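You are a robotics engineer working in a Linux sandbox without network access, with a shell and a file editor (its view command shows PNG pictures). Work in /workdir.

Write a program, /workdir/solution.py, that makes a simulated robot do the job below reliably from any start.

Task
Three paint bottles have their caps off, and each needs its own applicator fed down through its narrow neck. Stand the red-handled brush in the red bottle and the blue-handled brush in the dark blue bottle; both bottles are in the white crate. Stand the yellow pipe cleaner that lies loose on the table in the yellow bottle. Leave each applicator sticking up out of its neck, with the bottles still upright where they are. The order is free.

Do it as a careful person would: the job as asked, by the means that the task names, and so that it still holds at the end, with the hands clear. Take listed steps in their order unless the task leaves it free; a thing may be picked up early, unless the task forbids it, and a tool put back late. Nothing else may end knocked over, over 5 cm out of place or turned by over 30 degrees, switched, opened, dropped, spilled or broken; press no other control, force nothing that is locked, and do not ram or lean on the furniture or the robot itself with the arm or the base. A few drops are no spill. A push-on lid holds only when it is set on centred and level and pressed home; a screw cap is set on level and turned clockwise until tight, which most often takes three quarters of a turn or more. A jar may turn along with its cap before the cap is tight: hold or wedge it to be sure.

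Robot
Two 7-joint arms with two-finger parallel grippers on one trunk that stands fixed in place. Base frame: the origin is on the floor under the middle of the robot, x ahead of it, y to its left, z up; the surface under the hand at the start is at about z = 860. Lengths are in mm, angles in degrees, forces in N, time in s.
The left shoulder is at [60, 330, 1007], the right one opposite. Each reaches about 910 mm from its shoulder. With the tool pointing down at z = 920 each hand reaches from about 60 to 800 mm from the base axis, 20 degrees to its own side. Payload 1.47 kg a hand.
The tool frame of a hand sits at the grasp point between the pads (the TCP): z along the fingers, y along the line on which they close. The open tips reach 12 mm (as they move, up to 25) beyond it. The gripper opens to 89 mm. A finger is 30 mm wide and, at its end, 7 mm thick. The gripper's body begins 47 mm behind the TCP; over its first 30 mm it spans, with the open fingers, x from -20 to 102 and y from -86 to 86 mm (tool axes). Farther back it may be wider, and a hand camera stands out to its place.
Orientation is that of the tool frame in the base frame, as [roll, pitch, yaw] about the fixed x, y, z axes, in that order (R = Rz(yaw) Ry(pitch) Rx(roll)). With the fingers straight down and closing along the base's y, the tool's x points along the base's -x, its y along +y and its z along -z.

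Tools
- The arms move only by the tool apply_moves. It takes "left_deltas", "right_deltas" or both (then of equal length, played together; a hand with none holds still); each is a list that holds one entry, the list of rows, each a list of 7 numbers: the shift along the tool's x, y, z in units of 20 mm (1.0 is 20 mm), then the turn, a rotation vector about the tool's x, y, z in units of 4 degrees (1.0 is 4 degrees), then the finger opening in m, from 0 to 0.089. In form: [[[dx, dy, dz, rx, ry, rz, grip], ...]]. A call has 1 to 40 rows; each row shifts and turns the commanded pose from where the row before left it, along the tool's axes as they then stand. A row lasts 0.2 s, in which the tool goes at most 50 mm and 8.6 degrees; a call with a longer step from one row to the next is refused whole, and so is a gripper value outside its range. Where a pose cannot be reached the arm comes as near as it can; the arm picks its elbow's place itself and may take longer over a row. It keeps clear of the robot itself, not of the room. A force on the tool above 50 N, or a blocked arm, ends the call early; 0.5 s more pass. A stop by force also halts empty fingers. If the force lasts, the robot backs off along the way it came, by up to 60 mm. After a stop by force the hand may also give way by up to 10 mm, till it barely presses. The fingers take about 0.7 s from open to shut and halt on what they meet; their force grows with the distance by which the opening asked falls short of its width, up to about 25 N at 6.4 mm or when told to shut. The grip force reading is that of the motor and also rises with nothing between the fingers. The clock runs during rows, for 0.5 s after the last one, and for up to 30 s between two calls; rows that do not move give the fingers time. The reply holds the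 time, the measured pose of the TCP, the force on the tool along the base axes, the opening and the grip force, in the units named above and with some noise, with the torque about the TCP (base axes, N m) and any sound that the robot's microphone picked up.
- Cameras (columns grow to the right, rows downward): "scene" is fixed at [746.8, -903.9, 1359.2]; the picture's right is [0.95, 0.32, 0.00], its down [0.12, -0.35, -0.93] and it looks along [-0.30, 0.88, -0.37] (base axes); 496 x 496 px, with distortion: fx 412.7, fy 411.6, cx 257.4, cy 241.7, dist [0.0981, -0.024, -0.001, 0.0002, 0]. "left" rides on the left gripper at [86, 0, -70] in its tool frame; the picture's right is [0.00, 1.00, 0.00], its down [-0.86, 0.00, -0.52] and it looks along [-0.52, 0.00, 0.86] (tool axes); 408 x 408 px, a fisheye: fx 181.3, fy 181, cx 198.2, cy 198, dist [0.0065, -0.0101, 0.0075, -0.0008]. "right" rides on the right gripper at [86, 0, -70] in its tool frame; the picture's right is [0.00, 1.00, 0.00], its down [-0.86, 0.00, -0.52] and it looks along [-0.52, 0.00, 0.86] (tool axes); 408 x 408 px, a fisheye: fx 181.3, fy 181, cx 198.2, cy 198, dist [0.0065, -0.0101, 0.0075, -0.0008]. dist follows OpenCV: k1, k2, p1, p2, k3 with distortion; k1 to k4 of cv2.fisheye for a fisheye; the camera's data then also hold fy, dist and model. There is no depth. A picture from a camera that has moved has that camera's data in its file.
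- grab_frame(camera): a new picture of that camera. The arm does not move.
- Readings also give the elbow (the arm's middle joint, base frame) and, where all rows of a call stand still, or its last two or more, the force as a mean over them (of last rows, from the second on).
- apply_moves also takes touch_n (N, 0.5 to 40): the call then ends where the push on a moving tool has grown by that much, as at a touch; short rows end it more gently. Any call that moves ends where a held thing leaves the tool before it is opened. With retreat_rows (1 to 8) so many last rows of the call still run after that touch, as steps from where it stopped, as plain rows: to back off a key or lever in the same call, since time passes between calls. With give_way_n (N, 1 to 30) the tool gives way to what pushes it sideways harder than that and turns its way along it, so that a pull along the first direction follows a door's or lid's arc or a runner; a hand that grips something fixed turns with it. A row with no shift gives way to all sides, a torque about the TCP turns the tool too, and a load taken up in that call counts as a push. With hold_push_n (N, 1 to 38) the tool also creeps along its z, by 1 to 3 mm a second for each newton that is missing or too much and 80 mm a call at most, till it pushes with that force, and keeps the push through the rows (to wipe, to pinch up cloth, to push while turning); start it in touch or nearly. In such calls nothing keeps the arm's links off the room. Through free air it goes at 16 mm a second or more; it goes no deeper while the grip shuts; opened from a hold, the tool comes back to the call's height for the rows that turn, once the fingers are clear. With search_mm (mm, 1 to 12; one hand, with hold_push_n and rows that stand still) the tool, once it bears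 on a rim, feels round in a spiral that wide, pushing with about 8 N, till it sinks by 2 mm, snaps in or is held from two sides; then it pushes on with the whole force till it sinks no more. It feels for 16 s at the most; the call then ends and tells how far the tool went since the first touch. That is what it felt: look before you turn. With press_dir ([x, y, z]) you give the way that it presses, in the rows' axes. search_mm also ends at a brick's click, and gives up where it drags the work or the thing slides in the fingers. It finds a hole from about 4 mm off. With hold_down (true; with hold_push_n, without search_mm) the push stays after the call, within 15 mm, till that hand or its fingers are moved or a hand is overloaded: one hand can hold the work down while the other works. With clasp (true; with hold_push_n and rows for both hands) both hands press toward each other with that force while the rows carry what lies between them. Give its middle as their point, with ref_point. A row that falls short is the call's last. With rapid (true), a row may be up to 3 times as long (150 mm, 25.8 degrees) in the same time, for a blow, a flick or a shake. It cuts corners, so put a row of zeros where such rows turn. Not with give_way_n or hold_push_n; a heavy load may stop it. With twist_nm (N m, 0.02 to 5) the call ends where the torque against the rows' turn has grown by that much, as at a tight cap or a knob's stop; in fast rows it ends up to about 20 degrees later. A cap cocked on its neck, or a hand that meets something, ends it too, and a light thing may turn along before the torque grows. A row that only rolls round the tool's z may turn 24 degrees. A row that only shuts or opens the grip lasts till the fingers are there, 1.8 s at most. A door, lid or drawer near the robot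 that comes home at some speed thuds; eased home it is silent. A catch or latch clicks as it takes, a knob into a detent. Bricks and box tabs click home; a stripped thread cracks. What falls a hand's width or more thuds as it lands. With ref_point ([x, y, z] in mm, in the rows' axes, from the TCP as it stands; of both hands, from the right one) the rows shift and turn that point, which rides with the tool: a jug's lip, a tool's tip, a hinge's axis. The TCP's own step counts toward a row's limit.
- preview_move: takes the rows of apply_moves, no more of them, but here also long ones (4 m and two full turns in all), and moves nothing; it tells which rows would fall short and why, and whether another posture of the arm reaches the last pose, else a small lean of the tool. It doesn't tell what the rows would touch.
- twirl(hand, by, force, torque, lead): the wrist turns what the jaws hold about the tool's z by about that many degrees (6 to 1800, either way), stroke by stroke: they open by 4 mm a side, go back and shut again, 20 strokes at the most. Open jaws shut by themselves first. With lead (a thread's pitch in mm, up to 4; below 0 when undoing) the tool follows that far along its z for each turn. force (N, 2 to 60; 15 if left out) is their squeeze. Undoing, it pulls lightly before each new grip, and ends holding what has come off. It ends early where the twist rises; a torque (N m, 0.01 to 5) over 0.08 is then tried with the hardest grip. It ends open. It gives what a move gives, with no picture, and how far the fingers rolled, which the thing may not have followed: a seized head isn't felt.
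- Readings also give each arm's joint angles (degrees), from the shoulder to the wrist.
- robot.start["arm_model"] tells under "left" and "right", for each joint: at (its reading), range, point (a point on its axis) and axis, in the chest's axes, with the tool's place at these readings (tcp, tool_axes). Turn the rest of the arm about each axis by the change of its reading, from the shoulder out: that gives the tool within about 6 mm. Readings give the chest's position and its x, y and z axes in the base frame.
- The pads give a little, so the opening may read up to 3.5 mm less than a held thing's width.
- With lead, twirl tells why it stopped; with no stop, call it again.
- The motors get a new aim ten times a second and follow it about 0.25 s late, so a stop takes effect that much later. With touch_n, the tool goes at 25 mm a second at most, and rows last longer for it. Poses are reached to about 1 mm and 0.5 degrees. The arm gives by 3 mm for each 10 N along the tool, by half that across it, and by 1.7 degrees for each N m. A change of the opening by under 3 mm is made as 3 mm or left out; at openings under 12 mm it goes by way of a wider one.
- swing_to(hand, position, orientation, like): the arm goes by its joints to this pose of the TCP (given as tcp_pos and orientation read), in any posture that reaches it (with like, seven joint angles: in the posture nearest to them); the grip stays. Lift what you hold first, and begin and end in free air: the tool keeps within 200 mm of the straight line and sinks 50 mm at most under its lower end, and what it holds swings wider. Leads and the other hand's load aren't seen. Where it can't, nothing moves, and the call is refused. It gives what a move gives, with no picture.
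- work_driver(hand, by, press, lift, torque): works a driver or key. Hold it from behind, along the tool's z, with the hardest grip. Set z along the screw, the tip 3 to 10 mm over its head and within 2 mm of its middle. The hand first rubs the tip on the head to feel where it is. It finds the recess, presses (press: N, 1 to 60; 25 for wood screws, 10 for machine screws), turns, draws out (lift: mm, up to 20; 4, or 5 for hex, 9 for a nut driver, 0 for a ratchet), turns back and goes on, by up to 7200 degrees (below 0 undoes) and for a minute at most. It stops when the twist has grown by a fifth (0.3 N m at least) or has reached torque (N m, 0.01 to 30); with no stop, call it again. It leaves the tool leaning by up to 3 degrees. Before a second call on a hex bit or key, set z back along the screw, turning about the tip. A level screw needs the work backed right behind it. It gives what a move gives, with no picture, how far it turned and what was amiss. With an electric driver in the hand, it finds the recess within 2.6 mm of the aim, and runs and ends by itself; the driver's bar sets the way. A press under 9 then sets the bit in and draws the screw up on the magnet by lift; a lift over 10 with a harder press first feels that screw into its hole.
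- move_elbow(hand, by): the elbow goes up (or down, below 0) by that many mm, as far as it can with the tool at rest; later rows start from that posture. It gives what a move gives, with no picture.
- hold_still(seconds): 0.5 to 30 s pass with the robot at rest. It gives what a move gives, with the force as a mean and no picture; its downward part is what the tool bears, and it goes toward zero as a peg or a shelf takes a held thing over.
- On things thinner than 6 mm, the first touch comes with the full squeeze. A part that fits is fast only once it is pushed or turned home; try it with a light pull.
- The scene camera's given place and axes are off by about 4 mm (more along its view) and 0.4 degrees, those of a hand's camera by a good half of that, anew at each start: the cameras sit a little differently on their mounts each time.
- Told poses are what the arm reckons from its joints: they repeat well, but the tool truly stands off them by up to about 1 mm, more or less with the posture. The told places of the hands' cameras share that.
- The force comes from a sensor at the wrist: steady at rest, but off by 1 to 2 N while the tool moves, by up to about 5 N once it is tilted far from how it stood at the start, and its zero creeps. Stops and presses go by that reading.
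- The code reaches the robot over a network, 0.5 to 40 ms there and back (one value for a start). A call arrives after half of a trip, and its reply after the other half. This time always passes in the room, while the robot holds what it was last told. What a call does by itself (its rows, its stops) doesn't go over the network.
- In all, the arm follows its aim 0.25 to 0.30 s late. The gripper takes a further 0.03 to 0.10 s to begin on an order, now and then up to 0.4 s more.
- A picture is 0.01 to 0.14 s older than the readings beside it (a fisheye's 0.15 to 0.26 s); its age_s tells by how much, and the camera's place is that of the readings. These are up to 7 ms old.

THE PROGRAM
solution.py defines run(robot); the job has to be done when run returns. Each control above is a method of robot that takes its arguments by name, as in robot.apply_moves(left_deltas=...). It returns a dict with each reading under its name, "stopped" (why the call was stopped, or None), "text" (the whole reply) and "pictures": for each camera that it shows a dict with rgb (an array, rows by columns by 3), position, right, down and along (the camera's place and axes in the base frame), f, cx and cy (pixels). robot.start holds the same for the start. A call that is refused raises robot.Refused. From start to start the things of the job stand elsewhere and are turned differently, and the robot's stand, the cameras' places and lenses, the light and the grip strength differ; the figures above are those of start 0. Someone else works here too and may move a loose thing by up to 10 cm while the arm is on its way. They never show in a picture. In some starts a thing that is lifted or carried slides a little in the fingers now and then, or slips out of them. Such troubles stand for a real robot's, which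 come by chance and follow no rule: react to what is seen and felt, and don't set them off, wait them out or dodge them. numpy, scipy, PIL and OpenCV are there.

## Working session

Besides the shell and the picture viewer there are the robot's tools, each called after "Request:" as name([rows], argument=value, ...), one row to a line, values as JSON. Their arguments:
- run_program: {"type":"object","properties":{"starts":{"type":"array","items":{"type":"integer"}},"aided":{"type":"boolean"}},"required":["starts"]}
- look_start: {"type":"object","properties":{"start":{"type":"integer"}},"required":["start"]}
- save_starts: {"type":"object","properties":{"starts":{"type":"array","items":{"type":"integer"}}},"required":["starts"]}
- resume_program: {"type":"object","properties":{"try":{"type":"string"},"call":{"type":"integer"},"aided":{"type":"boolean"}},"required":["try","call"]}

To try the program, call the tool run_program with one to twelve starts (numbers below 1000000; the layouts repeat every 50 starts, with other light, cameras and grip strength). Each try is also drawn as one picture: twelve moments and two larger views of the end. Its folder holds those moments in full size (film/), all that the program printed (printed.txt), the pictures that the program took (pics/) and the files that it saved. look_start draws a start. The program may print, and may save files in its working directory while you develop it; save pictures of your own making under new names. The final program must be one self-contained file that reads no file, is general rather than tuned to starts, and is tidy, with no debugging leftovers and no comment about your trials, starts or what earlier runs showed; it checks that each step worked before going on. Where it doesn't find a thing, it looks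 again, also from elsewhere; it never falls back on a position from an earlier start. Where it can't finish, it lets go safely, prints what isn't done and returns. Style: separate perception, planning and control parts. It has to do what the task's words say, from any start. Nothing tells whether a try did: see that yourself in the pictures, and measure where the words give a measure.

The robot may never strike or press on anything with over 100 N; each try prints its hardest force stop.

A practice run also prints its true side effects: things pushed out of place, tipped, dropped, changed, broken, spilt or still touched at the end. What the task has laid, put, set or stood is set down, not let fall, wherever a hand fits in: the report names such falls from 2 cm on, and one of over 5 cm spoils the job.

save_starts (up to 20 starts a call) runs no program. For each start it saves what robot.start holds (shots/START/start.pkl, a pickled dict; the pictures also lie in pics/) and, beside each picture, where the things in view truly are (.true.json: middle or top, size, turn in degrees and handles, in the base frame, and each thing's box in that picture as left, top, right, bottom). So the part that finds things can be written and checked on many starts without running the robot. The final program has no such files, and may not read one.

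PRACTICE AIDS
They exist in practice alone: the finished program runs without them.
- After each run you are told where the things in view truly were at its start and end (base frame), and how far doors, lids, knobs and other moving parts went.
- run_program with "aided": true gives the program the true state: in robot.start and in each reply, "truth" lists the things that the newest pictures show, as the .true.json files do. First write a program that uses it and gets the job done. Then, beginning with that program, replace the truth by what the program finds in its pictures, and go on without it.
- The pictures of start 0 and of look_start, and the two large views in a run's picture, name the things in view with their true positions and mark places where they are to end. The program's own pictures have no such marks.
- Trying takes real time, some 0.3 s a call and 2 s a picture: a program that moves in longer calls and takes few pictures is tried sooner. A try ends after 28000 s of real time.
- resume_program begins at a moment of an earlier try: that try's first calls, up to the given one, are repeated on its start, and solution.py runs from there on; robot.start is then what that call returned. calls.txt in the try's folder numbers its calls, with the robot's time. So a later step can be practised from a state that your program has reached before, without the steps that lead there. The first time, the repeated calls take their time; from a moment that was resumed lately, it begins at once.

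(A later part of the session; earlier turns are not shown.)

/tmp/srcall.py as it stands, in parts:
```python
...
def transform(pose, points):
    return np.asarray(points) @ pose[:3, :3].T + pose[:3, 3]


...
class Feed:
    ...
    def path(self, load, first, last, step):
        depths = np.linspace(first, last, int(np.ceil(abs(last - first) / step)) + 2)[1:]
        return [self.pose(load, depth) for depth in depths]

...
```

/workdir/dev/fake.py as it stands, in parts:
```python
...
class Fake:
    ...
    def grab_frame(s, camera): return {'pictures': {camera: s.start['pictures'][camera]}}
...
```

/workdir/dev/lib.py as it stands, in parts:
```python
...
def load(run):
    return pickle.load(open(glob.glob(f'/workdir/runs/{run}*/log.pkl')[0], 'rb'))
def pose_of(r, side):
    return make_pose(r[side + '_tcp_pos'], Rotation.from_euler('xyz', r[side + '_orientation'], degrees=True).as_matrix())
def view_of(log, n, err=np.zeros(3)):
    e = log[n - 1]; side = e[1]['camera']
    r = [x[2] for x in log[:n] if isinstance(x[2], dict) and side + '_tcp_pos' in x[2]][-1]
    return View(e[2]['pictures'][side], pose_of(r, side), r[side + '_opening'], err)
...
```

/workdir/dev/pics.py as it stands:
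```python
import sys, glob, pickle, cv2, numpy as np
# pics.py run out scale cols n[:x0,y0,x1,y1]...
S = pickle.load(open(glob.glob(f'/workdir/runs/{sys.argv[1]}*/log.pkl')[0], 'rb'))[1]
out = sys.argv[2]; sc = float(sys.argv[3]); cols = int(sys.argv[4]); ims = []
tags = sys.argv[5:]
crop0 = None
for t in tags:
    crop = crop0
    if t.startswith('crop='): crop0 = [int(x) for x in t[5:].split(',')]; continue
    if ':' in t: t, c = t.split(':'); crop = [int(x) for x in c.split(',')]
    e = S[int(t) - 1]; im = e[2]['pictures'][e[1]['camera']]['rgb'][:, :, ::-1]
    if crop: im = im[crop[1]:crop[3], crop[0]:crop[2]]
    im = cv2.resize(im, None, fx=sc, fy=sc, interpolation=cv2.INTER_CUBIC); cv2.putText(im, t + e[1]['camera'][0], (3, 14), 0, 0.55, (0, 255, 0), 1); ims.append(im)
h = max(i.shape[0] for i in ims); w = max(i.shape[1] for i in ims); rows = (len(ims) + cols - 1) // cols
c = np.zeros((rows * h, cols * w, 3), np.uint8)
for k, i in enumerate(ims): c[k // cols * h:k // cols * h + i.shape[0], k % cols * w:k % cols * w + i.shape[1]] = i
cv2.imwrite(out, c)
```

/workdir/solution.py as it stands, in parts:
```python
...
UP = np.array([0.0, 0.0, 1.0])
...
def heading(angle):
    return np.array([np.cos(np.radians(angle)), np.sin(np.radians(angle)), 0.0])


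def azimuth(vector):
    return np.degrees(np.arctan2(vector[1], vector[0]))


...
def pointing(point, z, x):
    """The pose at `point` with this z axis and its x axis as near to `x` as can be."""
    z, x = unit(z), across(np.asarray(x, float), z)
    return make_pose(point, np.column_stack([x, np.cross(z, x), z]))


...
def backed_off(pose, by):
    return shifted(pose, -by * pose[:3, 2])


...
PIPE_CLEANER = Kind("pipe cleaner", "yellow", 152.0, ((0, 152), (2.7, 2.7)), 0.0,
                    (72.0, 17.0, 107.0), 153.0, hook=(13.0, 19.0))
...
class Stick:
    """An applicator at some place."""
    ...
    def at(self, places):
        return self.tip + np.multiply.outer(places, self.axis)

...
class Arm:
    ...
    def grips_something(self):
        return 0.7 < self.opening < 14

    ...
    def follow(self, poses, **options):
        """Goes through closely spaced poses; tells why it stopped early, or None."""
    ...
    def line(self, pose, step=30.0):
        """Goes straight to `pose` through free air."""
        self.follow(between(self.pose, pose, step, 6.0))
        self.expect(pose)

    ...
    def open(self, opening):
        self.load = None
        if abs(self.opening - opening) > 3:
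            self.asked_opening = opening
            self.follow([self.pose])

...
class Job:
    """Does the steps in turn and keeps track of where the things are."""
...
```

View /workdir/v/a.png

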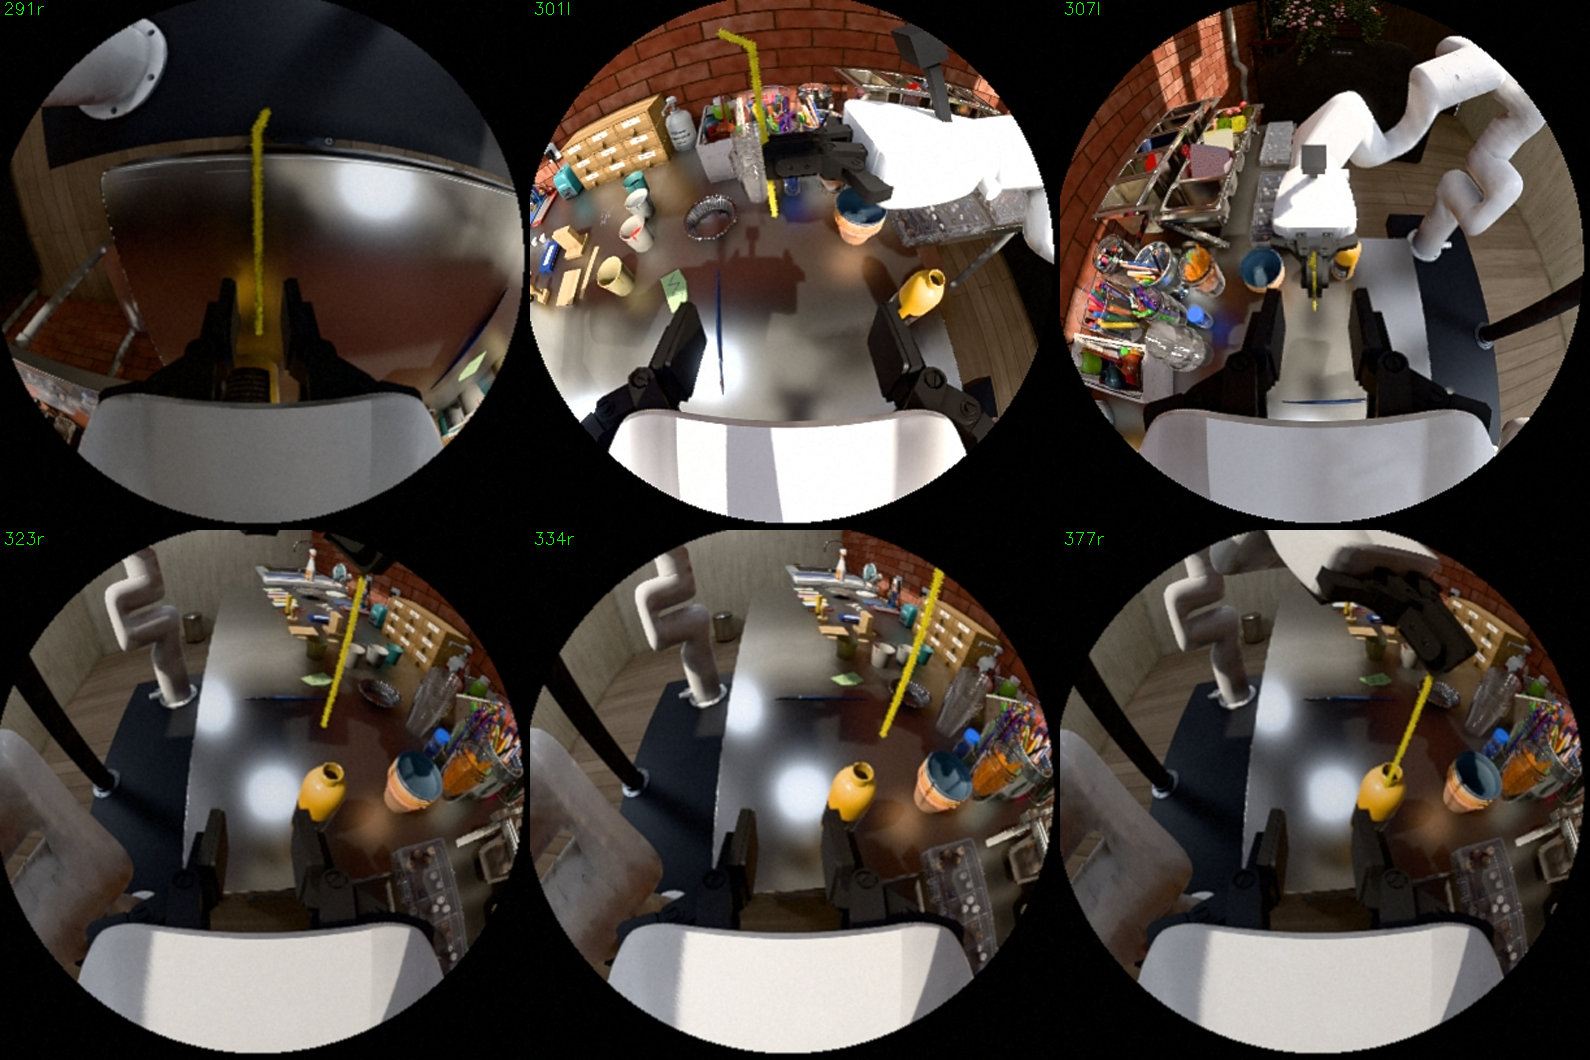

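```bash
cd /workdir && sed -n 388,512p runs/008_start2/printed.txt | sed 's/persist\/<lambda>\/stand\///' | cut -c1-170 | grep -v "park/travel\|survey\|watch_feed"; cat > /tmp/t1.py <<'E'
import sys; sys.path.insert(0,'/workdir/dev')
from lib import *
start, log = load('008')
last=start
for n,(name,k,r,who) in enumerate(log,1):
    if not isinstance(r, dict): continue
    if 'left_tcp_pos' in r: last=r
    if n>286 and name=='grab_frame':
        for t in r.get('truth',[]):
            if t['name']=='pipe cleaner':
                c=np.array(t['centre']); print(n,k['camera'],who[-2], {a:b for a,b in t.items() if a not in('name','box')}, 'L',transform(np.linalg.inv(pose_of(last,'left')),c),'R',transform(np.linalg.inv(pose_of(last,'right')),c), last['left_opening'], last['left_grip_force'])
print(log[318][2]['text'])
E
python3 /tmp/t1.py
```

```text
  #379 588s apply persist/let_go/get_clear/line l [359.6, -177.8, 1229.7] q [56, -12, 3, 119, 1, 11, -1] F [1.1, 1.0, -0.6] w 7.2 
  #382 594s swing persist/let_go/lay_down/travel/swing l [359.6, -177.8, 1288.8] q [55, -12, 3, 109, 1, 21, -1] F [0.9, 0.9, -0.4] w 7.2 
  #383 596s swing persist/let_go/lay_down/travel/swing l [321.6, -166.3, 1174.5] q [60, -1, 5, 94, -10, 63, -34] F [0.3, 0.7, 0.7] w 7.2 
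  #384 597s swing persist/let_go/lay_down/travel/swing l [309.4, -70.3, 1148.3] q [64, 9, 9, 77, -27, 105, -66] F [0.0, 0.9, 1.1] w 7.2 
  #385 598s swing persist/let_go/lay_down/travel/swing l [309.2, -70.4, 1088.8] q [62, 6, 9, 90, -26, 95, -62] F [0.3, 0.6, 0.8] w 7.2 
  #386 600s apply persist/let_go/lay_down/line l [309.7, -71.1, 914.5] q [60, 12, 9, 111, -29, 71, -51] F [0.4, 0.6, 0.5] w 7.2 
  #387 603s apply persist/let_go/lay_down/feel l [309.8, -70.5, 889.4] q [60, 14, 9, 113, -30, 68, -49] F [0.5, 0.8, 0.8] w 7.2 
  #388 604s apply persist/let_go/lay_down/open l [309.9, -70.5, 889.4] q [60, 14, 9, 113, -30, 68, -49] F [0.5, 0.8, 1.2] w 30.0 
  #389 606s apply persist/let_go/lay_down/line l [309.5, -70.3, 1084.4] q [59, 7, 12, 91, -26, 95, -62] F [0.1, 0.8, 0.7] w 30.0 
  #409 646s swing measure_neck/travel/swing l [302.9, -141.9, 1084.3] q [60, -11, 2, 121, 1, 40, -11] F [0.5, 0.6, 0.6] w 88.4 
  #410 pic left measure_neck/look
  #411 648s swing measure_neck/travel/swing l [355.6, -110.3, 1084.2] q [53, -11, 2, 121, 0, 40, 10] F [0.3, 0.5, 0.5] w 88.4 
  #412 pic left measure_neck/look
  #413 650s swing measure_neck/travel/swing l [340.9, -143.3, 1083.2] q [56, -7, 3, 117, 0, 39, 0] F [0.6, 0.6, 0.6] w 88.4 
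  #414 pic left measure_neck/look
  #417 657s swing pick_up/pinch/travel/swing r [371.0, -5.6, 1085.1] q [44, -5, 2, 103, 0, 82, -1] F [0.1, -0.2, 0.0] w 88.8 
  #418 pic right pick_up/pinch/look
  #419 659s swing pick_up/pinch/travel/swing r [353.4, -21.5, 1084.8] q [43, -10, 2, 108, 0, 81, -1] F [0.2, -0.1, 0.3] w 88.8 
  #420 pic right pick_up/pinch/look
  #421 661s apply pick_up/pinch/open r [353.5, -21.5, 1084.8] q [43, -10, 2, 108, 0, 81, -1] F [0.4, 0.0, 0.3] w 24.0 
  #422 663s apply pick_up/pinch/line r [354.7, -21.9, 915.0] q [42, -4, 3, 130, 0, 53, -1] F [0.2, 0.0, 0.3] w 24.0 
  #423 pic right pick_up/pinch/look
  #424 664s apply pick_up/pinch/settle/line r [352.6, -21.7, 899.3] q [42, -3, 3, 133, 0, 50, -1] F [0.2, 0.2, 0.3] w 24.0 
  #425 664s apply pick_up/pinch/settle/line r [353.8, -21.7, 899.3] q [42, -3, 3, 132, 0, 51, -1] F [0.2, 0.0, 0.5] w 24.0 
  #426 667s apply pick_up/pinch/feel r [353.1, -21.4, 885.2] q [42, -2, 3, 133, 0, 48, -1] F [0.2, -0.1, 0.5] w 24.0 stopped in row 9 (right hand): the force on the tool 
  #427 668s apply pick_up/pinch/grip r [353.1, -21.5, 885.2] q [42, -2, 3, 133, 0, 48, -1] F [0.2, 0.1, 0.2] w 3.6 
  #428 670s apply pick_up/pinch/line r [352.1, -22.1, 1085.0] q [41, -10, 4, 108, 0, 81, -2] F [0.2, 0.4, 0.3] w 3.6 
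  #429 671s swing hand_over/offer/travel/swing r [352.3, -22.6, 1144.5] q [41, -8, 4, 96, 0, 91, -2] F [0.2, -0.2, 0.2] w 3.6 
  #430 675s swing hand_over/offer/travel/swing r [430.6, -22.2, 1120.9] q [12, -11, -1, 137, 96, 80, -126] F [1.2, -0.4, 0.8] w 3.6 
  #431 678s swing hand_over/offer/travel/swing l [303.7, 2.4, 1127.3] q [76, -33, 2, 140, -64, 66, 94] F [1.3, 0.9, 0.5] w 88.4 
  #432 pic left hand_over/offer/measure_load/look
  #433 679s apply hand_over/offer/measure_load/settle/line r [431.1, -48.6, 1120.9] q [10, -12, -4, 138, 93, 83, -125] F [1.2, -0.5, 0.5] w 3.6 
  #434 pic left hand_over/offer/measure_load/look
  #435 682s apply hand_over/open l [302.8, 2.2, 1127.5] q [76, -33, 2, 140, -64, 66, 94] F [1.1, 0.8, 0.2] w 36.4 
  #436 686s swing hand_over/travel/swing l [360.3, 114.6, 1316.8] q [11, -30, -7, 109, 56, 90, -78] F [0.9, 0.4, -0.8] w 36.4 
  #437 687s swing hand_over/travel/swing l [430.9, 43.7, 1256.4] q [14, -18, -1, 109, 60, 77, -84] F [0.9, 0.1, -0.5] w 36.4 
  #438 pic left hand_over/look
  #439 688s swing hand_over/travel/swing l [450.4, 41.3, 1259.3] q [15, -2, -5, 92, 60, 95, -92] F [0.8, 0.3, -0.9] w 36.4 
  #440 689s apply hand_over/line l [438.3, 3.3, 1237.6] q [17, -4, -2, 97, 60, 88, -93] F [0.8, 0.2, -0.9] w 36.4 
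  #441 690s apply hand_over/settle/line l [434.7, -17.5, 1224.9] q [19, -4, 0, 99, 61, 85, -93] F [0.8, 0.4, -1.0] w 36.4 
  #442 691s apply hand_over/settle/line l [433.1, -17.4, 1225.6] q [19, -4, 0, 99, 61, 84, -93] F [0.9, 0.3, -1.0] w 36.4 
  #443 692s apply hand_over/settle/line l [434.2, -17.3, 1225.3] q [19, -4, 0, 99, 61, 85, -93] F [0.8, 0.2, -1.0] w 36.4 
  #444 693s apply hand_over/grip l [434.2, -17.3, 1225.3] q [19, -4, 0, 99, 61, 85, -93] F [0.9, 0.3, -1.0] w 4.0 
  #445 694s apply hand_over/open r [430.9, -48.2, 1120.8] q [10, -12, -3, 138, 93, 83, -125] F [1.5, -0.4, 0.8] w 36.0 
  #446 696s apply hand_over/line r [430.4, -138.2, 1120.9] q [3, -12, -12, 138, 82, 94, -125] F [1.4, -0.2, 0.7] w 36.0 
  #448 700s swing feed/aim/travel/swing l [434.3, -17.6, 1284.9] q [18, -1, 0, 88, 60, 90, -85] F [0.9, 0.4, -1.0] w 3.6 
  #449 702s swing feed/aim/travel/swing l [436.1, -63.5, 1215.5] q [37, -9, 0, 101, 27, 57, -42] F [0.6, 0.5, 0.0] w 3.6 
  #450 704s swing feed/aim/travel/swing l [346.9, -153.4, 1274.1] q [57, -17, 1, 115, 1, 22, -1] F [1.2, 0.8, -0.2] w 3.6 
  #451 705s swing feed/aim/travel/swing l [346.9, -153.7, 1213.7] q [57, -17, 1, 125, 2, 12, -2] F [1.2, 0.4, -0.5] w 3.6 
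  #454 pic right feed/aim/measure_load/look
  #455 712s apply feed/aim/measure_load/settle/line l [359.6, -176.5, 1213.7] q [56, -12, 2, 120, 1, 11, 0] F [0.8, 0.5, -0.6] w 3.6 
  #456 712s apply feed/aim/measure_load/settle/line l [360.0, -176.3, 1215.1] q [57, -12, 1, 120, 2, 11, -2] F [0.8, 0.5, -0.3] w 3.6 
  #457 713s apply feed/aim/measure_load/settle/line l [360.7, -176.0, 1213.7] q [56, -12, 2, 120, 1, 12, -1] F [1.1, 0.2, -0.1] w 3.6 
  #458 pic right feed/aim/measure_load/look
  #459 714s apply feed/aim/settle/line l [360.0, -177.3, 1222.4] q [56, -12, 2, 119, 1, 12, -1] F [1.1, 0.2, -0.4] w 3.6 
  #460 715s apply feed/line l [359.9, -177.2, 1186.9] q [56, -11, 2, 124, 2, 6, -1] F [0.7, 0.6, -0.3] w 3.6 
  #461 717s apply feed/feel l [359.9, -178.2, 1179.2] q [57, -11, 2, 125, 2, 5, -2] F [1.4, -0.2, 0.0] w 3.6 stopped in row 5 (left hand): the force on the tool changed b
Setback: the pipe cleaner met something at the neck.
  #462 718s apply get_clear/line l [360.0, -178.5, 1221.5] q [56, -12, 2, 119, 2, 12, -2] F [1.1, 0.6, -0.3] w 3.6 
  #465 723s swing feed/aim/travel/swing l [346.6, -154.6, 1221.5] q [56, -17, 2, 124, 3, 13, -2] F [1.1, 0.9, -0.1] w 3.6 
  #468 pic right feed/aim/measure_load/look
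  #469 730s apply feed/aim/measure_load/settle/line l [360.7, -177.8, 1222.2] q [55, -12, 3, 119, 1, 12, 0] F [0.8, 0.6, -0.3] w 3.6 
  #470 730s apply feed/aim/measure_load/settle/line l [359.9, -177.7, 1221.9] q [56, -12, 2, 119, 2, 12, -2] F [0.9, 0.6, -0.4] w 3.6 
  #471 pic right feed/aim/measure_load/look
  #472 731s apply feed/aim/settle/line l [359.9, -177.7, 1219.8] q [55, -12, 3, 119, 2, 12, -1] F [0.9, 0.4, -0.4] w 3.6 
  #473 732s apply feed/aim/settle/line l [361.0, -177.5, 1220.8] q [56, -12, 2, 119, 2, 12, -2] F [0.8, 0.5, -0.4] w 3.6 
  #474 733s apply feed/aim/settle/line l [360.1, -178.9, 1219.6] q [56, -12, 3, 119, 2, 12, -2] F [1.0, 0.6, -0.4] w 3.6 
  #475 734s apply feed/line l [360.7, -177.1, 1185.2] q [55, -11, 3, 125, 2, 6, -1] F [0.9, 0.8, -0.5] w 3.6 
  #476 735s apply feed/settle/line l [360.9, -178.2, 1185.4] q [56, -11, 2, 124, 3, 6, -2] F [0.9, 0.7, -0.4] w 3.6 
  #477 736s apply feed/feel l [359.2, -178.3, 1179.7] q [56, -11, 3, 125, 3, 6, -2] F [1.0, 0.6, 0.5] w 3.6 stopped in row 4 (left hand): the force on the tool changed by
Setback: the pipe cleaner met something at the neck.
  #478 737s apply get_clear/line l [360.0, -178.3, 1218.9] q [55, -12, 3, 119, 2, 12, -2] F [0.8, 0.4, -0.6] w 3.6 
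  #481 742s swing feed/aim/travel/swing l [347.3, -155.1, 1220.3] q [56, -17, 3, 124, 3, 13, -3] F [0.8, 0.4, -0.5] w 3.6 
  #484 pic right feed/aim/measure_load/look
  #485 749s apply feed/aim/measure_load/settle/line l [360.3, -178.7, 1220.0] q [54, -12, 4, 119, 1, 12, 0] F [1.1, 0.8, -0.2] w 3.6 
  #486 749s apply feed/aim/measure_load/settle/line l [359.6, -177.7, 1219.5] q [55, -12, 3, 119, 3, 12, -2] F [0.8, 0.7, -0.5] w 3.6 
  #487 750s apply feed/aim/measure_load/settle/line l [361.0, -177.1, 1220.6] q [55, -12, 3, 119, 3, 12, -2] F [0.8, 0.3, -0.5] w 3.6 
  #488 pic right feed/aim/measure_load/look
  #489 751s apply feed/aim/settle/line l [360.6, -178.3, 1220.3] q [55, -12, 3, 119, 3, 12, -2] F [0.8, 0.6, -0.3] w 3.6 
  #490 752s apply feed/line l [360.5, -177.7, 1184.7] q [55, -11, 4, 124, 3, 6, -2] F [1.0, 0.4, -0.3] w 3.6 
  #491 753s apply feed/settle/line l [360.0, -178.1, 1185.4] q [54, -11, 4, 124, 2, 7, -1] F [0.8, 0.4, -0.4] w 3.6 
  #492 754s apply feed/settle/line l [359.9, -178.0, 1184.1] q [56, -11, 3, 124, 4, 6, -4] F [0.7, 0.2, -0.4] w 3.6 
  #493 755s apply feed/settle/line l [361.4, -177.6, 1185.2] q [54, -11, 4, 124, 2, 6, -2] F [0.9, 0.8, -0.2] w 3.6 
  #494 756s apply feed/feel l [359.3, -178.1, 1180.2] q [56, -11, 3, 125, 4, 6, -3] F [0.9, 0.6, 0.3] w 3.6 stopped in row 5 (left hand): the force on the tool changed by
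Setback: the pipe cleaner met something at the neck.
  #495 757s apply persist/let_go/get_clear/line l [360.2, -177.9, 1218.5] q [55, -12, 3, 119, 3, 13, -3] F [1.0, 0.4, -0.4] w 3.6 
  #498 762s swing persist/let_go/lay_down/travel/swing l [360.1, -178.0, 1277.4] q [54, -12, 4, 109, 3, 22, -2] F [0.7, 0.2, -0.4] w 3.6 
  #499 766s swing persist/let_go/lay_down/travel/swing l [291.3, -0.2, 1088.7] q [69, -25, 0, 127, -29, 69, -102] F [0.5, 0.4, 0.6] w 3.6 
  #500 767s apply persist/let_go/lay_down/line l [292.8, 0.5, 913.9] q [63, -15, 1, 147, -41, 42, -84] F [0.2, 0.5, 0.4] w 3.6 
288 right pinch {'centre': [226.0, -172.0, 855.0], 'size': [10.0, 24.0, 167.0], 'yaw': 90.0, 'tilt': 90, 'foot_top_z': [842.0, 867.0]} L [-397.2  565.9  252. ] R [ 15.1   1.1 229.9] 88.8 0.0
291 right pinch {'centre': [226.0, -172.0, 855.0], 'size': [10.0, 24.0, 167.0], 'yaw': 90.0, 'tilt': 90, 'foot_top_z': [842.0, 867.0]} L [-397.1  566.   252.1] R [16.5  1.8 60.3] 88.8 0.1
301 left measure_load {'centre': [432.0, 8.0, 1152.0], 'size': [10.0, 24.0, 167.0], 'yaw': -4.0, 'tilt': 0, 'foot_top_z': [1069.0, 1236.0]} L [ 79.8 -23.1 101.6] R [15.3  2.  30.3] 88.8 0.0
303 left measure_load {'centre': [433.0, -19.0, 1152.0], 'size': [10.0, 24.0, 167.0], 'yaw': -4.0, 'tilt': 0, 'foot_top_z': [1068.0, 1236.0]} L [ 83.    3.4 105.2] R [15.4  2.7 30.2] 88.8 0.0
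307 left hand_over {'centre': [433.0, -19.0, 1152.0], 'size': [10.0, 24.0, 167.0], 'yaw': -4.0, 'tilt': 0, 'foot_top_z': [1068.0, 1236.0]} L [-65.1  -2.6 110.1] R [15.5  2.5 30.2] 36.0 0.0
323 right measure_load {'centre': [344.0, -156.0, 1135.0], 'size': [10.0, 24.0, 167.0], 'yaw': 41.0, 'tilt': 3, 'foot_top_z': [1051.0, 1219.0]} L [-68.2   3.9  38.8] R [104.9  55.   96.5] 5.2 26.8
326 right measure_load {'centre': [357.0, -179.0, 1135.0], 'size': [10.0, 24.0, 167.0], 'yaw': 41.0, 'tilt': 3, 'foot_top_z': [1051.0, 1219.0]} L [-68.1   3.4  39. ] R [95.  69.3 77. ] 5.2 26.2
332 right measure_load {'centre': [345.0, -159.0, 1152.0], 'size': [10.0, 24.0, 167.0], 'yaw': 41.0, 'tilt': 4, 'foot_top_z': [1068.0, 1236.0]} L [-68.4   3.3  39.4] R [118.9  56.7  85.5] 5.6 26.1
334 right measure_load {'centre': [357.0, -182.0, 1152.0], 'size': [10.0, 24.0, 167.0], 'yaw': 41.0, 'tilt': 4, 'foot_top_z': [1068.0, 1236.0]} L [-68.6   3.6  38.6] R [108.6  70.1  66.1] 5.6 26.6
346 right measure_load {'centre': [343.0, -158.0, 1150.0], 'size': [10.0, 24.0, 167.0], 'yaw': 41.0, 'tilt': 5, 'foot_top_z': [1066.0, 1234.0]} L [-68.4   4.5  39. ] R [118.4  53.5  87. ] 6.0 26.5
350 right measure_load {'centre': [357.0, -180.0, 1152.0], 'size': [10.0, 24.0, 167.0], 'yaw': 41.0, 'tilt': 5, 'foot_top_z': [1068.0, 1236.0]} L [-68.    4.1  38.9] R [110.3  69.1  67.6] 6.0 26.7
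365 right measure_load {'centre': [343.0, -160.0, 1152.0], 'size': [10.0, 24.0, 167.0], 'yaw': 41.0, 'tilt': 6, 'foot_top_z': [1068.0, 1236.0]} L [-68.3   5.   39.1] R [118.   53.8  85.2] 6.8 27.2
368 right measure_load {'centre': [356.0, -182.0, 1151.0], 'size': [10.0, 24.0, 167.0], 'yaw': 41.0, 'tilt': 6, 'foot_top_z': [1068.0, 1235.0]} L [-68.5   5.5  39. ] R [107.3  68.4  67.2] 6.8 27.4
377 right feed {'centre': [355.0, -182.0, 1073.0], 'size': [10.0, 24.0, 167.0], 'yaw': 41.0, 'tilt': 6, 'foot_top_z': [989.0, 1157.0]} L [-68.3   4.8  39.1] R [ 38.2  67.3 103.7] 6.8 27.9
392 left survey {'centre': [365.0, -17.0, 869.0], 'size': [10.0, 24.0, 167.0], 'yaw': -42.0, 'tilt': 90, 'foot_top_z': [856.0, 882.0]} L [ 81.6 275.2 271.8] R [-203.8 -438.   287.2] 88.4 0.0
395 right survey {'centre': [365.0, -17.0, 869.0], 'size': [10.0, 24.0, 167.0], 'yaw': -42.0, 'tilt': 90, 'foot_top_z': [856.0, 882.0]} L [ 82.2 275.3 271.2] R [  37.9 -149.4  259.3] 88.4 0.0
397 left survey {'centre': [365.0, -17.0, 869.0], 'size': [10.0, 24.0, 167.0], 'yaw': -42.0, 'tilt': 90, 'foot_top_z': [856.0, 882.0]} L [ -0.2 242.9 248.8] R [  37.2 -149.3  259.8] 88.4 0.1
399 right survey {'centre': [365.0, -17.0, 869.0], 'size': [10.0, 24.0, 167.0], 'yaw': -42.0, 'tilt': 90, 'foot_top_z': [856.0, 882.0]} L [ -0.1 243.1 248.7] R [ -46.  -116.6  237.4] 88.4 0.1
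401 left survey {'centre': [365.0, -17.0, 869.0], 'size': [10.0, 24.0, 167.0], 'yaw': -42.0, 'tilt': 90, 'foot_top_z': [856.0, 882.0]} L [ 42.1 162.2 260.4] R [ -46.1 -116.8  237.3] 88.4 0.0
403 right survey {'centre': [365.0, -17.0, 869.0], 'size': [10.0, 24.0, 167.0], 'yaw': -42.0, 'tilt': 90, 'foot_top_z': [856.0, 882.0]} L [ 42.3 162.1 260.5] R [ -2.3 -37.3 249. ] 88.4 0.1
405 left survey {'centre': [365.0, -17.0, 869.0], 'size': [10.0, 24.0, 167.0], 'yaw': -42.0, 'tilt': 90, 'foot_top_z': [856.0, 882.0]} L [-64.3 266.4 232.1] R [ -2.  -37.2 249. ] 88.4 0.1
407 right survey {'centre': [365.0, -17.0, 869.0], 'size': [10.0, 24.0, 167.0], 'yaw': -42.0, 'tilt': 90, 'foot_top_z': [856.0, 882.0]} L [-65.  267.2 232.2] R [-109.8 -139.3  220.2] 88.4 0.1
410 left measure_neck {'centre': [365.0, -17.0, 869.0], 'size': [10.0, 24.0, 167.0], 'yaw': -42.0, 'tilt': 90, 'foot_top_z': [856.0, 882.0]} L [-196.5  -79.2  144.7] R [-201.5 -436.7  290.8] 88.4 0.0
412 left measure_neck {'centre': [365.0, -17.0, 869.0], 'size': [10.0, 24.0, 167.0], 'yaw': -42.0, 'tilt': 90, 'foot_top_z': [856.0, 882.0]} L [-156.6  -87.7  151.3] R [-201.7 -436.6  290.7] 88.4 0.0
414 left measure_neck {'centre': [365.0, -17.0, 869.0], 'size': [10.0, 24.0, 167.0], 'yaw': -42.0, 'tilt': 90, 'foot_top_z': [856.0, 882.0]} L [-190.7  -85.   137.2] R [-201.6 -436.5  290.7] 88.4 0.2
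418 right pinch {'centre': [365.0, -17.0, 869.0], 'size': [10.0, 24.0, 167.0], 'yaw': -42.0, 'tilt': 90, 'foot_top_z': [856.0, 882.0]} L [-216.8  470.1  283.2] R [-12.1   3.2 216.1] 88.4 0.2
420 right pinch {'centre': [365.0, -17.0, 869.0], 'size': [10.0, 24.0, 167.0], 'yaw': -42.0, 'tilt': 90, 'foot_top_z': [856.0, 882.0]} L [-216.8  470.2  283.2] R [ 11.5   5.6 215.8] 88.4 0.0
423 right pinch {'centre': [365.0, -17.0, 869.0], 'size': [10.0, 24.0, 167.0], 'yaw': -42.0, 'tilt': 90, 'foot_top_z': [856.0, 882.0]} L [-216.9  470.3  283. ] R [10.7  4.3 46. ] 88.4 0.1
432 left measure_load {'centre': [436.0, -6.0, 1133.0], 'size': [10.0, 24.0, 167.0], 'yaw': 37.0, 'tilt': 180, 'foot_top_z': [1049.0, 1217.0]} L [ 66.8  -9.9 114.2] R [11.9  6.3 16.3] 88.4 0.1
434 left measure_load {'centre': [438.0, -32.0, 1133.0], 'size': [10.0, 24.0, 167.0], 'yaw': 37.0, 'tilt': 180, 'foot_top_z': [1049.0, 1216.0]} L [ 70.2  16.2 118.2] R [12.2  6.9 16.5] 88.4 0.1
438 left hand_over {'centre': [438.0, -32.0, 1133.0], 'size': [10.0, 24.0, 167.0], 'yaw': 37.0, 'tilt': 180, 'foot_top_z': [1049.0, 1216.0]} L [-71.   -7.3 126.2] R [12.2  6.9 16.4] 36.4 0.1
454 right measure_load {'centre': [359.0, -160.0, 1121.0], 'size': [10.0, 24.0, 167.0], 'yaw': 84.0, 'tilt': 179, 'foot_top_z': [1037.0, 1205.0]} L [-74.7  -6.8  56.6] R [ 91.3  67.8 100.6] 3.6 25.2
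458 right measure_load {'centre': [373.0, -182.0, 1120.0], 'size': [10.0, 24.0, 167.0], 'yaw': 84.0, 'tilt': 179, 'foot_top_z': [1036.0, 1204.0]} L [-75.2  -7.3  57. ] R [81.  83.6 82.5] 3.6 24.8
468 right measure_load {'centre': [359.0, -161.0, 1129.0], 'size': [10.0, 24.0, 167.0], 'yaw': 84.0, 'tilt': 180, 'foot_top_z': [1045.0, 1213.0]} L [-74.9  -7.5  56.2] R [98.1 69.6 95.4] 3.6 25.2
471 right measure_load {'centre': [372.0, -184.0, 1129.0], 'size': [10.0, 24.0, 167.0], 'yaw': 84.0, 'tilt': 180, 'foot_top_z': [1045.0, 1213.0]} L [-74.9  -7.2  56.2] R [88.  84.2 75.7] 3.6 24.6
484 right measure_load {'centre': [359.0, -162.0, 1127.0], 'size': [10.0, 24.0, 167.0], 'yaw': 84.0, 'tilt': 180, 'foot_top_z': [1044.0, 1211.0]} L [-75.3  -6.4  56.6] R [96.6 69.3 95.3] 3.6 25.2
488 right measure_load {'centre': [373.0, -184.0, 1128.0], 'size': [10.0, 24.0, 167.0], 'yaw': 84.0, 'tilt': 180, 'foot_top_z': [1044.0, 1211.0]} L [-74.4  -6.8  56.5] R [87.6 84.7 76.3] 3.6 24.6
time: 504.2
left_tcp_pos: [346.0, -154.9, 1273.3]
left_orientation: [-179.1, -59.9, -60.4]
left_ft_force: [0.6, 0.8, -0.1]
left_wrist_torque: [-0.15, -0.07, -0.14]
left_opening: 4.8
left_grip_force: 25.2
left_joint angles: [58.1, -17.6, 1.2, 115.6, 0.8, 22.1, -1.0]
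left_elbow: [39.0, 362.1, 1301.8]
right_tcp_pos: [330.0, -470.0, 1199.9]
right_orientation: [-179.7, -15.1, -20.0]
right_ft_force: [0.0, -0.2, 0.1]
right_wrist_torque: [0.0, 0.0, 0.0]
right_opening: 36.0
right_grip_force: 0.2
right_joint angles: [-27.8, -40.0, -1.0, 116.8, 1.9, 88.3, -8.5]
right_elbow: [-71.8, -261.8, 1265.0]
chest position: [0.2, 0.1, 1006.7]
chest axes: [[1.0, 0.0, 0.0], [0.0, 1.0, 0.0], [0.0, 0.0, 1.0]]
```

```bash
cd /workdir && cat > /tmp/t1.py <<'E'
import sys; sys.path.insert(0,'/workdir/dev')
from lib import *
start, log = load('008')
for n,(name,k,r,who) in enumerate(log,1):
    if 311<n<345 and isinstance(r,dict) and 'time' in r and name!='grab_frame': print(n, r['time'], name[:5], k.get('hand') or list(k)[0][:5], r['left_opening'], r['left_grip_force'], r['right_opening'])
v=view_of(log,301); print(v.eye)
E
python3 /tmp/t1.py; python3 dev/pics.py 008 v/a.png 4 4 301:110,10,230,180 303:130,10,250,180 432:110,20,230,190 418:140,130,260,300; ls runs/008_start2 runs/008_start2/film; head -5 runs/008_start2/calls.txt
```

```text
312 492.6 apply left_ 36.0 0.0 2.4
313 493.7 apply left_ 2.8 24.7 2.4
314 494.8 apply right 3.2 24.9 36.0
315 496.0 apply right 3.6 24.1 36.0
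316 499.0 swing right 4.4 25.0 36.0
317 500.9 swing left 4.4 26.0 36.0
318 502.6 swing left 4.8 25.8 36.0
319 504.2 swing left 4.8 25.2 36.0
320 505.1 swing left 4.8 25.3 36.0
321 508.7 swing right 4.8 26.0 36.0
322 510.7 swing right 5.2 26.8 36.0
324 511.9 apply left_ 5.2 26.5 36.0
325 512.7 apply left_ 5.2 26.2 36.0
327 515.1 swing right 5.2 26.1 36.0
328 516.9 swing right 5.2 26.4 36.0
329 517.8 swing left 5.2 26.2 36.0
330 521.4 swing right 5.2 26.1 36.0
331 523.3 swing right 5.6 26.1 36.0
333 524.6 apply left_ 5.6 26.6 36.0
335 525.6 apply left_ 5.6 26.3 36.0
336 526.4 apply left_ 5.6 26.9 36.0
337 527.1 apply left_ 5.6 26.6 36.0
338 529.0 apply left_ 5.6 26.5 36.0
339 533.0 apply left_ 5.6 26.0 36.0
340 535.5 apply left_ 6.0 26.7 36.0
341 537.5 swing right 6.0 26.6 36.0
342 540.1 swing right 6.0 26.3 36.0
343 541.0 swing left 6.0 26.8 36.0
344 544.5 swing right 6.0 26.4 36.0
[ 280.8    0.3 1236.2]
runs/008_start2:
calls.txt
film
film.png
log.pkl
pics
printed.txt
solution.py

runs/008_start2/film:
00_0s.png
01_54s.png
02_81s.png
03_113s.png
04_143s.png
05_179s.png
06_258s.png
07_321s.png
08_403s.png
09_526s.png
10_648s.png
11_776s.png
1 3.2 s swing_to
2 3.2 s grab_frame
3 7.0 s swing_to
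4 7.0 s grab_frame
5 9.1 s swing_to
```

View /workdir/v/a.png

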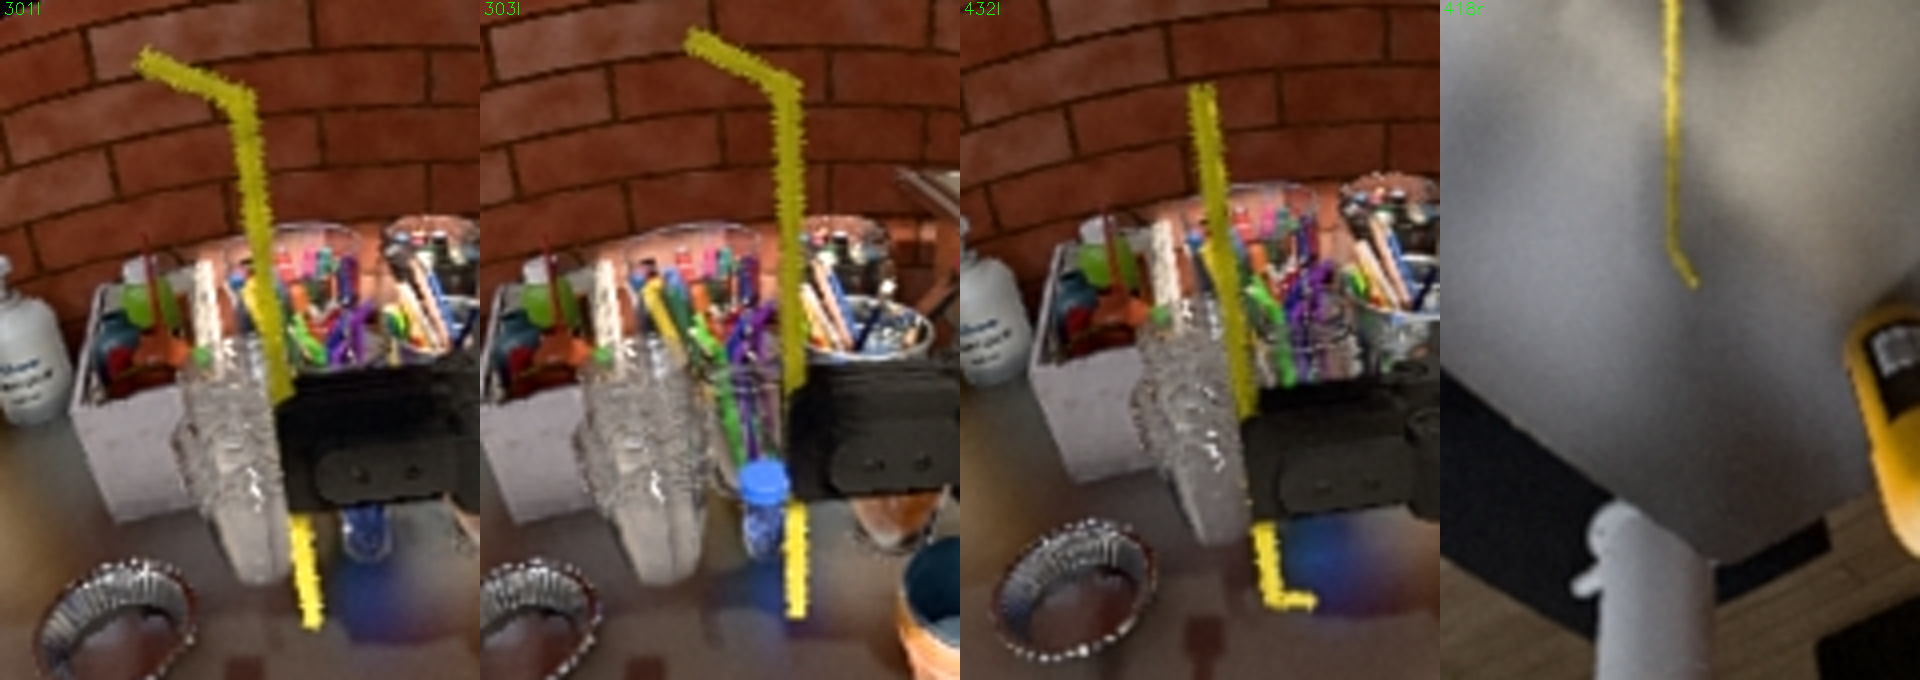

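```bash
cd /workdir && cat > dev/exp_hold.py <<'E'


def run(robot):
    import pickle
    start0, log = pickle.load(open('/workdir/runs/008_start2/log.pkl', 'rb'))
    if 'arm_model' not in robot.start:
        print('no arm model in resumed start'); robot.start.update({k: start0[k] for k in ('arm_model',)})
    job = Job(robot); L, R = job.left, job.right
    L.asked_opening = 36.0; R.asked_opening = 0.0
    def truth(tag):
        r = robot.grab_frame(camera='right' if R.opening > 20 else 'left')
        for t in r.get('truth', []):
            if t['name'] == 'pipe cleaner':
                print('   ', tag, 'w', L.opening, 'centre in L', transform(np.linalg.inv(L.pose), t['centre']).round(1), 'tilt', t['tilt'], 'yaw', t['yaw'], t['foot_top_z'])
    give = R.pose
    stick = Stick(PIPE_CLEANER, transform(give, [0, 0, 22.5]) * [1, 1, 0] + 1068 * UP, UP, heading(76))
    base = azimuth(stick.bend) + 180
    for hold_at, depth, angle, swerve in CONFIGS:
        print('config', hold_at, depth, angle, swerve)
        ahead = heading(base + swerve)
        z = np.sin(np.radians(angle)) * ahead - np.cos(np.radians(angle)) * UP
        pose = pointing(stick.at(hold_at) - depth * z, z, UP)
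        L.line(backed_off(pose, 50)); L.line(pose, 15)
        L.asked_opening = 0.0; L.follow([L.pose]); truth('gripped')
        R.open(36.0); R.line(backed_off(give, 50)); truth('released')
        for _ in range(2):
            L.readings.update(robot.hold_still(seconds=25)); truth('held')
        R.line(give, 15); R.asked_opening = 0.0; R.follow([R.pose]); print('    right', R.opening)
        L.open(36.0); L.line(backed_off(pose, 50)); truth('back')
        if not R.grips_something(): break
CONFIGS = [(135, 15, 60, 0), (146, 10, 60, 0), (146, 20, 60, 0), (153, 20, 60, 0), (153, 10, 60, 0), (153, 10, 90, 0)]
E
cat src/*.py dev/exp_hold.py > solution.py; sed -i "s#pickle.load(open('/workdir/runs/008_start2/log.pkl', 'rb'))#(None, None)#" solution.py; python3 -c "import solution"
```

```text
(no output)
```

Request:
resume_program(try="runs/008_start2", call=308, aided=true)

```text
start 2: the program ran to its end; ended at 733 s after 64 calls; force stops 0; side effects: none; picture: runs/009_start2/film.png
truly, at the start (base frame, mm): art brush middle [369.0, 37.0, 865.0], turned 18.0 degrees; paint red top [800.0, 87.0, 871.0], turned 180.0 degrees; art brush middle [276.0, 136.0, 865.0], turned 173.0 degrees; paint blue top [848.0, 124.0, 871.0], turned 180.0 degrees; pipe cleaner middle [226.0, -172.0, 855.0], turned 90.0 degrees; paint yellow top [363.0, -183.0, 864.0], turned 62.0 degrees; paint bottle middle [363.0, -183.0, 933.0], turned 62.0 degrees; paint bowl middle [543.0, -153.0, 918.0], turned 180.0 degrees; paint bowl middle [543.0, -153.0, 910.0], turned 180.0 degrees; paint bowl middle [543.0, -153.0, 903.0], turned 180.0 degrees; paint bowl middle [543.0, -153.0, 895.0], turned 180.0 degrees; paint bowl middle [543.0, -153.0, 888.0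], turned 180.0 degrees; left snap tab of the clear bead box middle [488.0, -313.0, 890.0], turned to -0.0 degrees (shut 0.0, open 60.0); scribbled scrap middle [474.0, 209.0, 860.0], turned -152.0 degrees; mixing pot middle [500.0, 345.0, 890.0], turned 180.0 degrees; craft feather middle [667.0, -160.0, 931.0], turned 147.0 degrees
truly, at the end (base frame, mm): art brush middle [799.0, 83.0, 983.0], turned 64.0 degrees; art brush middle [389.0, 120.0, 864.0], turned -179.0 degrees; paint blue top [848.0, 124.0, 871.0], turned 180.0 degrees; pipe cleaner middle [392.0, 70.0, 863.0], turned 24.0 degrees; paint yellow top [363.0, -183.0, 864.0], turned 62.0 degrees; paint bottle middle [363.0, -183.0, 933.0], turned 62.0 degrees; paint bowl middle [543.0, -153.0, 918.0], turned 180.0 degrees; paint bowl middle [543.0, -153.0, 910.0], turned 180.0 degrees; paint bowl middle [543.0, -153.0, 903.0], turned 180.0 degrees; paint bowl middle [543.0, -153.0, 895.0], turned 180.0 degrees; paint bowl middle [543.0, -153.0, 888.0], turned 180.0 degrees; small plastic cup middle [690.0, 26.0, 987.0], turned 180.0 degrees; small plastic cup middle [690.0, 26.0, 983.0], turned 180.0 degrees; small plastic cup middle [690.0, 26.0, 979.0], turned 180.0 degrees; small plastic cup middle [690.0, 26.0, 976.0], turned 180.0 degrees; small plastic cup middle [690.0, 26.0, 972.0], turned 180.0 degrees
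truly, parts that move: left snap tab of the clear bead box turns from 0 (shut) to 60 (open) degrees: -0 at the start, -0 to -0 on the way, -0 at the end; right snap tab of the clear bead box turns from 0 (shut) to 60 (open) degrees: -0 at the start, -0 to -0 on the way, -0 at the end; clear bead box lid turns from 0 (shut) to 100 (open) degrees: -0 at the start, -0 to -0 on the way, -0 at the end; left snap tab of the frosted bead box turns from 0 (shut) to 60 (open) degrees: -0 at the start, -0 to -0 on the way, -0 at the end
config 135 15 60 0
    gripped w 2.8 centre in L [-48.9   0.8  33.3] tilt 0 yaw -3.0 [1068.0, 1236.0]
    released w 2.8 centre in L [-48.9   0.2  33.2] tilt 1 yaw -3.0 [1068.0, 1236.0]
    held w 2.8 centre in L [-49.    0.3  33.2] tilt 0 yaw -3.0 [1068.0, 1236.0]
    held w 2.8 centre in L [-49.    0.3  33.2] tilt 0 yaw -3.0 [1068.0, 1236.0]
    right 2.4
    back w 36.0 centre in L [-48.9  -1.2  82.6] tilt 0 yaw -3.0 [1068.0, 1236.0]
config 146 10 60 0
    gripped w 2.8 centre in L [-58.6   1.   33. ] tilt 0 yaw -3.0 [1068.0, 1236.0]
    released w 2.4 centre in L [-58.7   0.3  33.2] tilt 0 yaw -3.0 [1068.0, 1236.0]
    held w 2.4 centre in L [-58.8   0.3  33. ] tilt 0 yaw -2.0 [1068.0, 1236.0]
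    held w 2.4 centre in L [-58.8   0.3  33. ] tilt 0 yaw -2.0 [1068.0, 1236.0]
    right 2.4
    back w 36.0 centre in L [-58.9   0.6  83.2] tilt 0 yaw -2.0 [1068.0, 1236.0]
config 146 20 60 0
    gripped w 2.8 centre in L [-58.5   0.8  42.6] tilt 0 yaw -3.0 [1068.0, 1236.0]
    released w 2.8 centre in L [-58.4   0.9  42.8] tilt 0 yaw -3.0 [1068.0, 1236.0]
    held w 2.8 centre in L [-58.6  -0.   42.4] tilt 0 yaw -2.0 [1068.0, 1236.0]
    held w 2.8 centre in L [-58.6  -0.   42.4] tilt 0 yaw -2.0 [1068.0, 1236.0]
    right 2.4
    back w 36.0 centre in L [-57.9  -2.   93.3] tilt 0 yaw -3.0 [1068.0, 1236.0]
config 153 20 60 0
    gripped w 3.2 centre in L [-63.6   0.9  48. ] tilt 0 yaw -3.0 [1068.0, 1236.0]
    released w 3.2 centre in L [-63.5   2.2  48.2] tilt 1 yaw -3.0 [1068.0, 1236.0]
    held w 6.4 centre in L [-63.8   4.5  47.7] tilt 5 yaw -3.0 [1068.0, 1236.0]
    held w 7.2 centre in L [-63.6   5.5  47.9] tilt 7 yaw -3.0 [1068.0, 1236.0]
    right 0.0
    back w 36.0 centre in L [-351.8   59.1  174.3] tilt 86 yaw 24.0 [849.0, 877.0]
```

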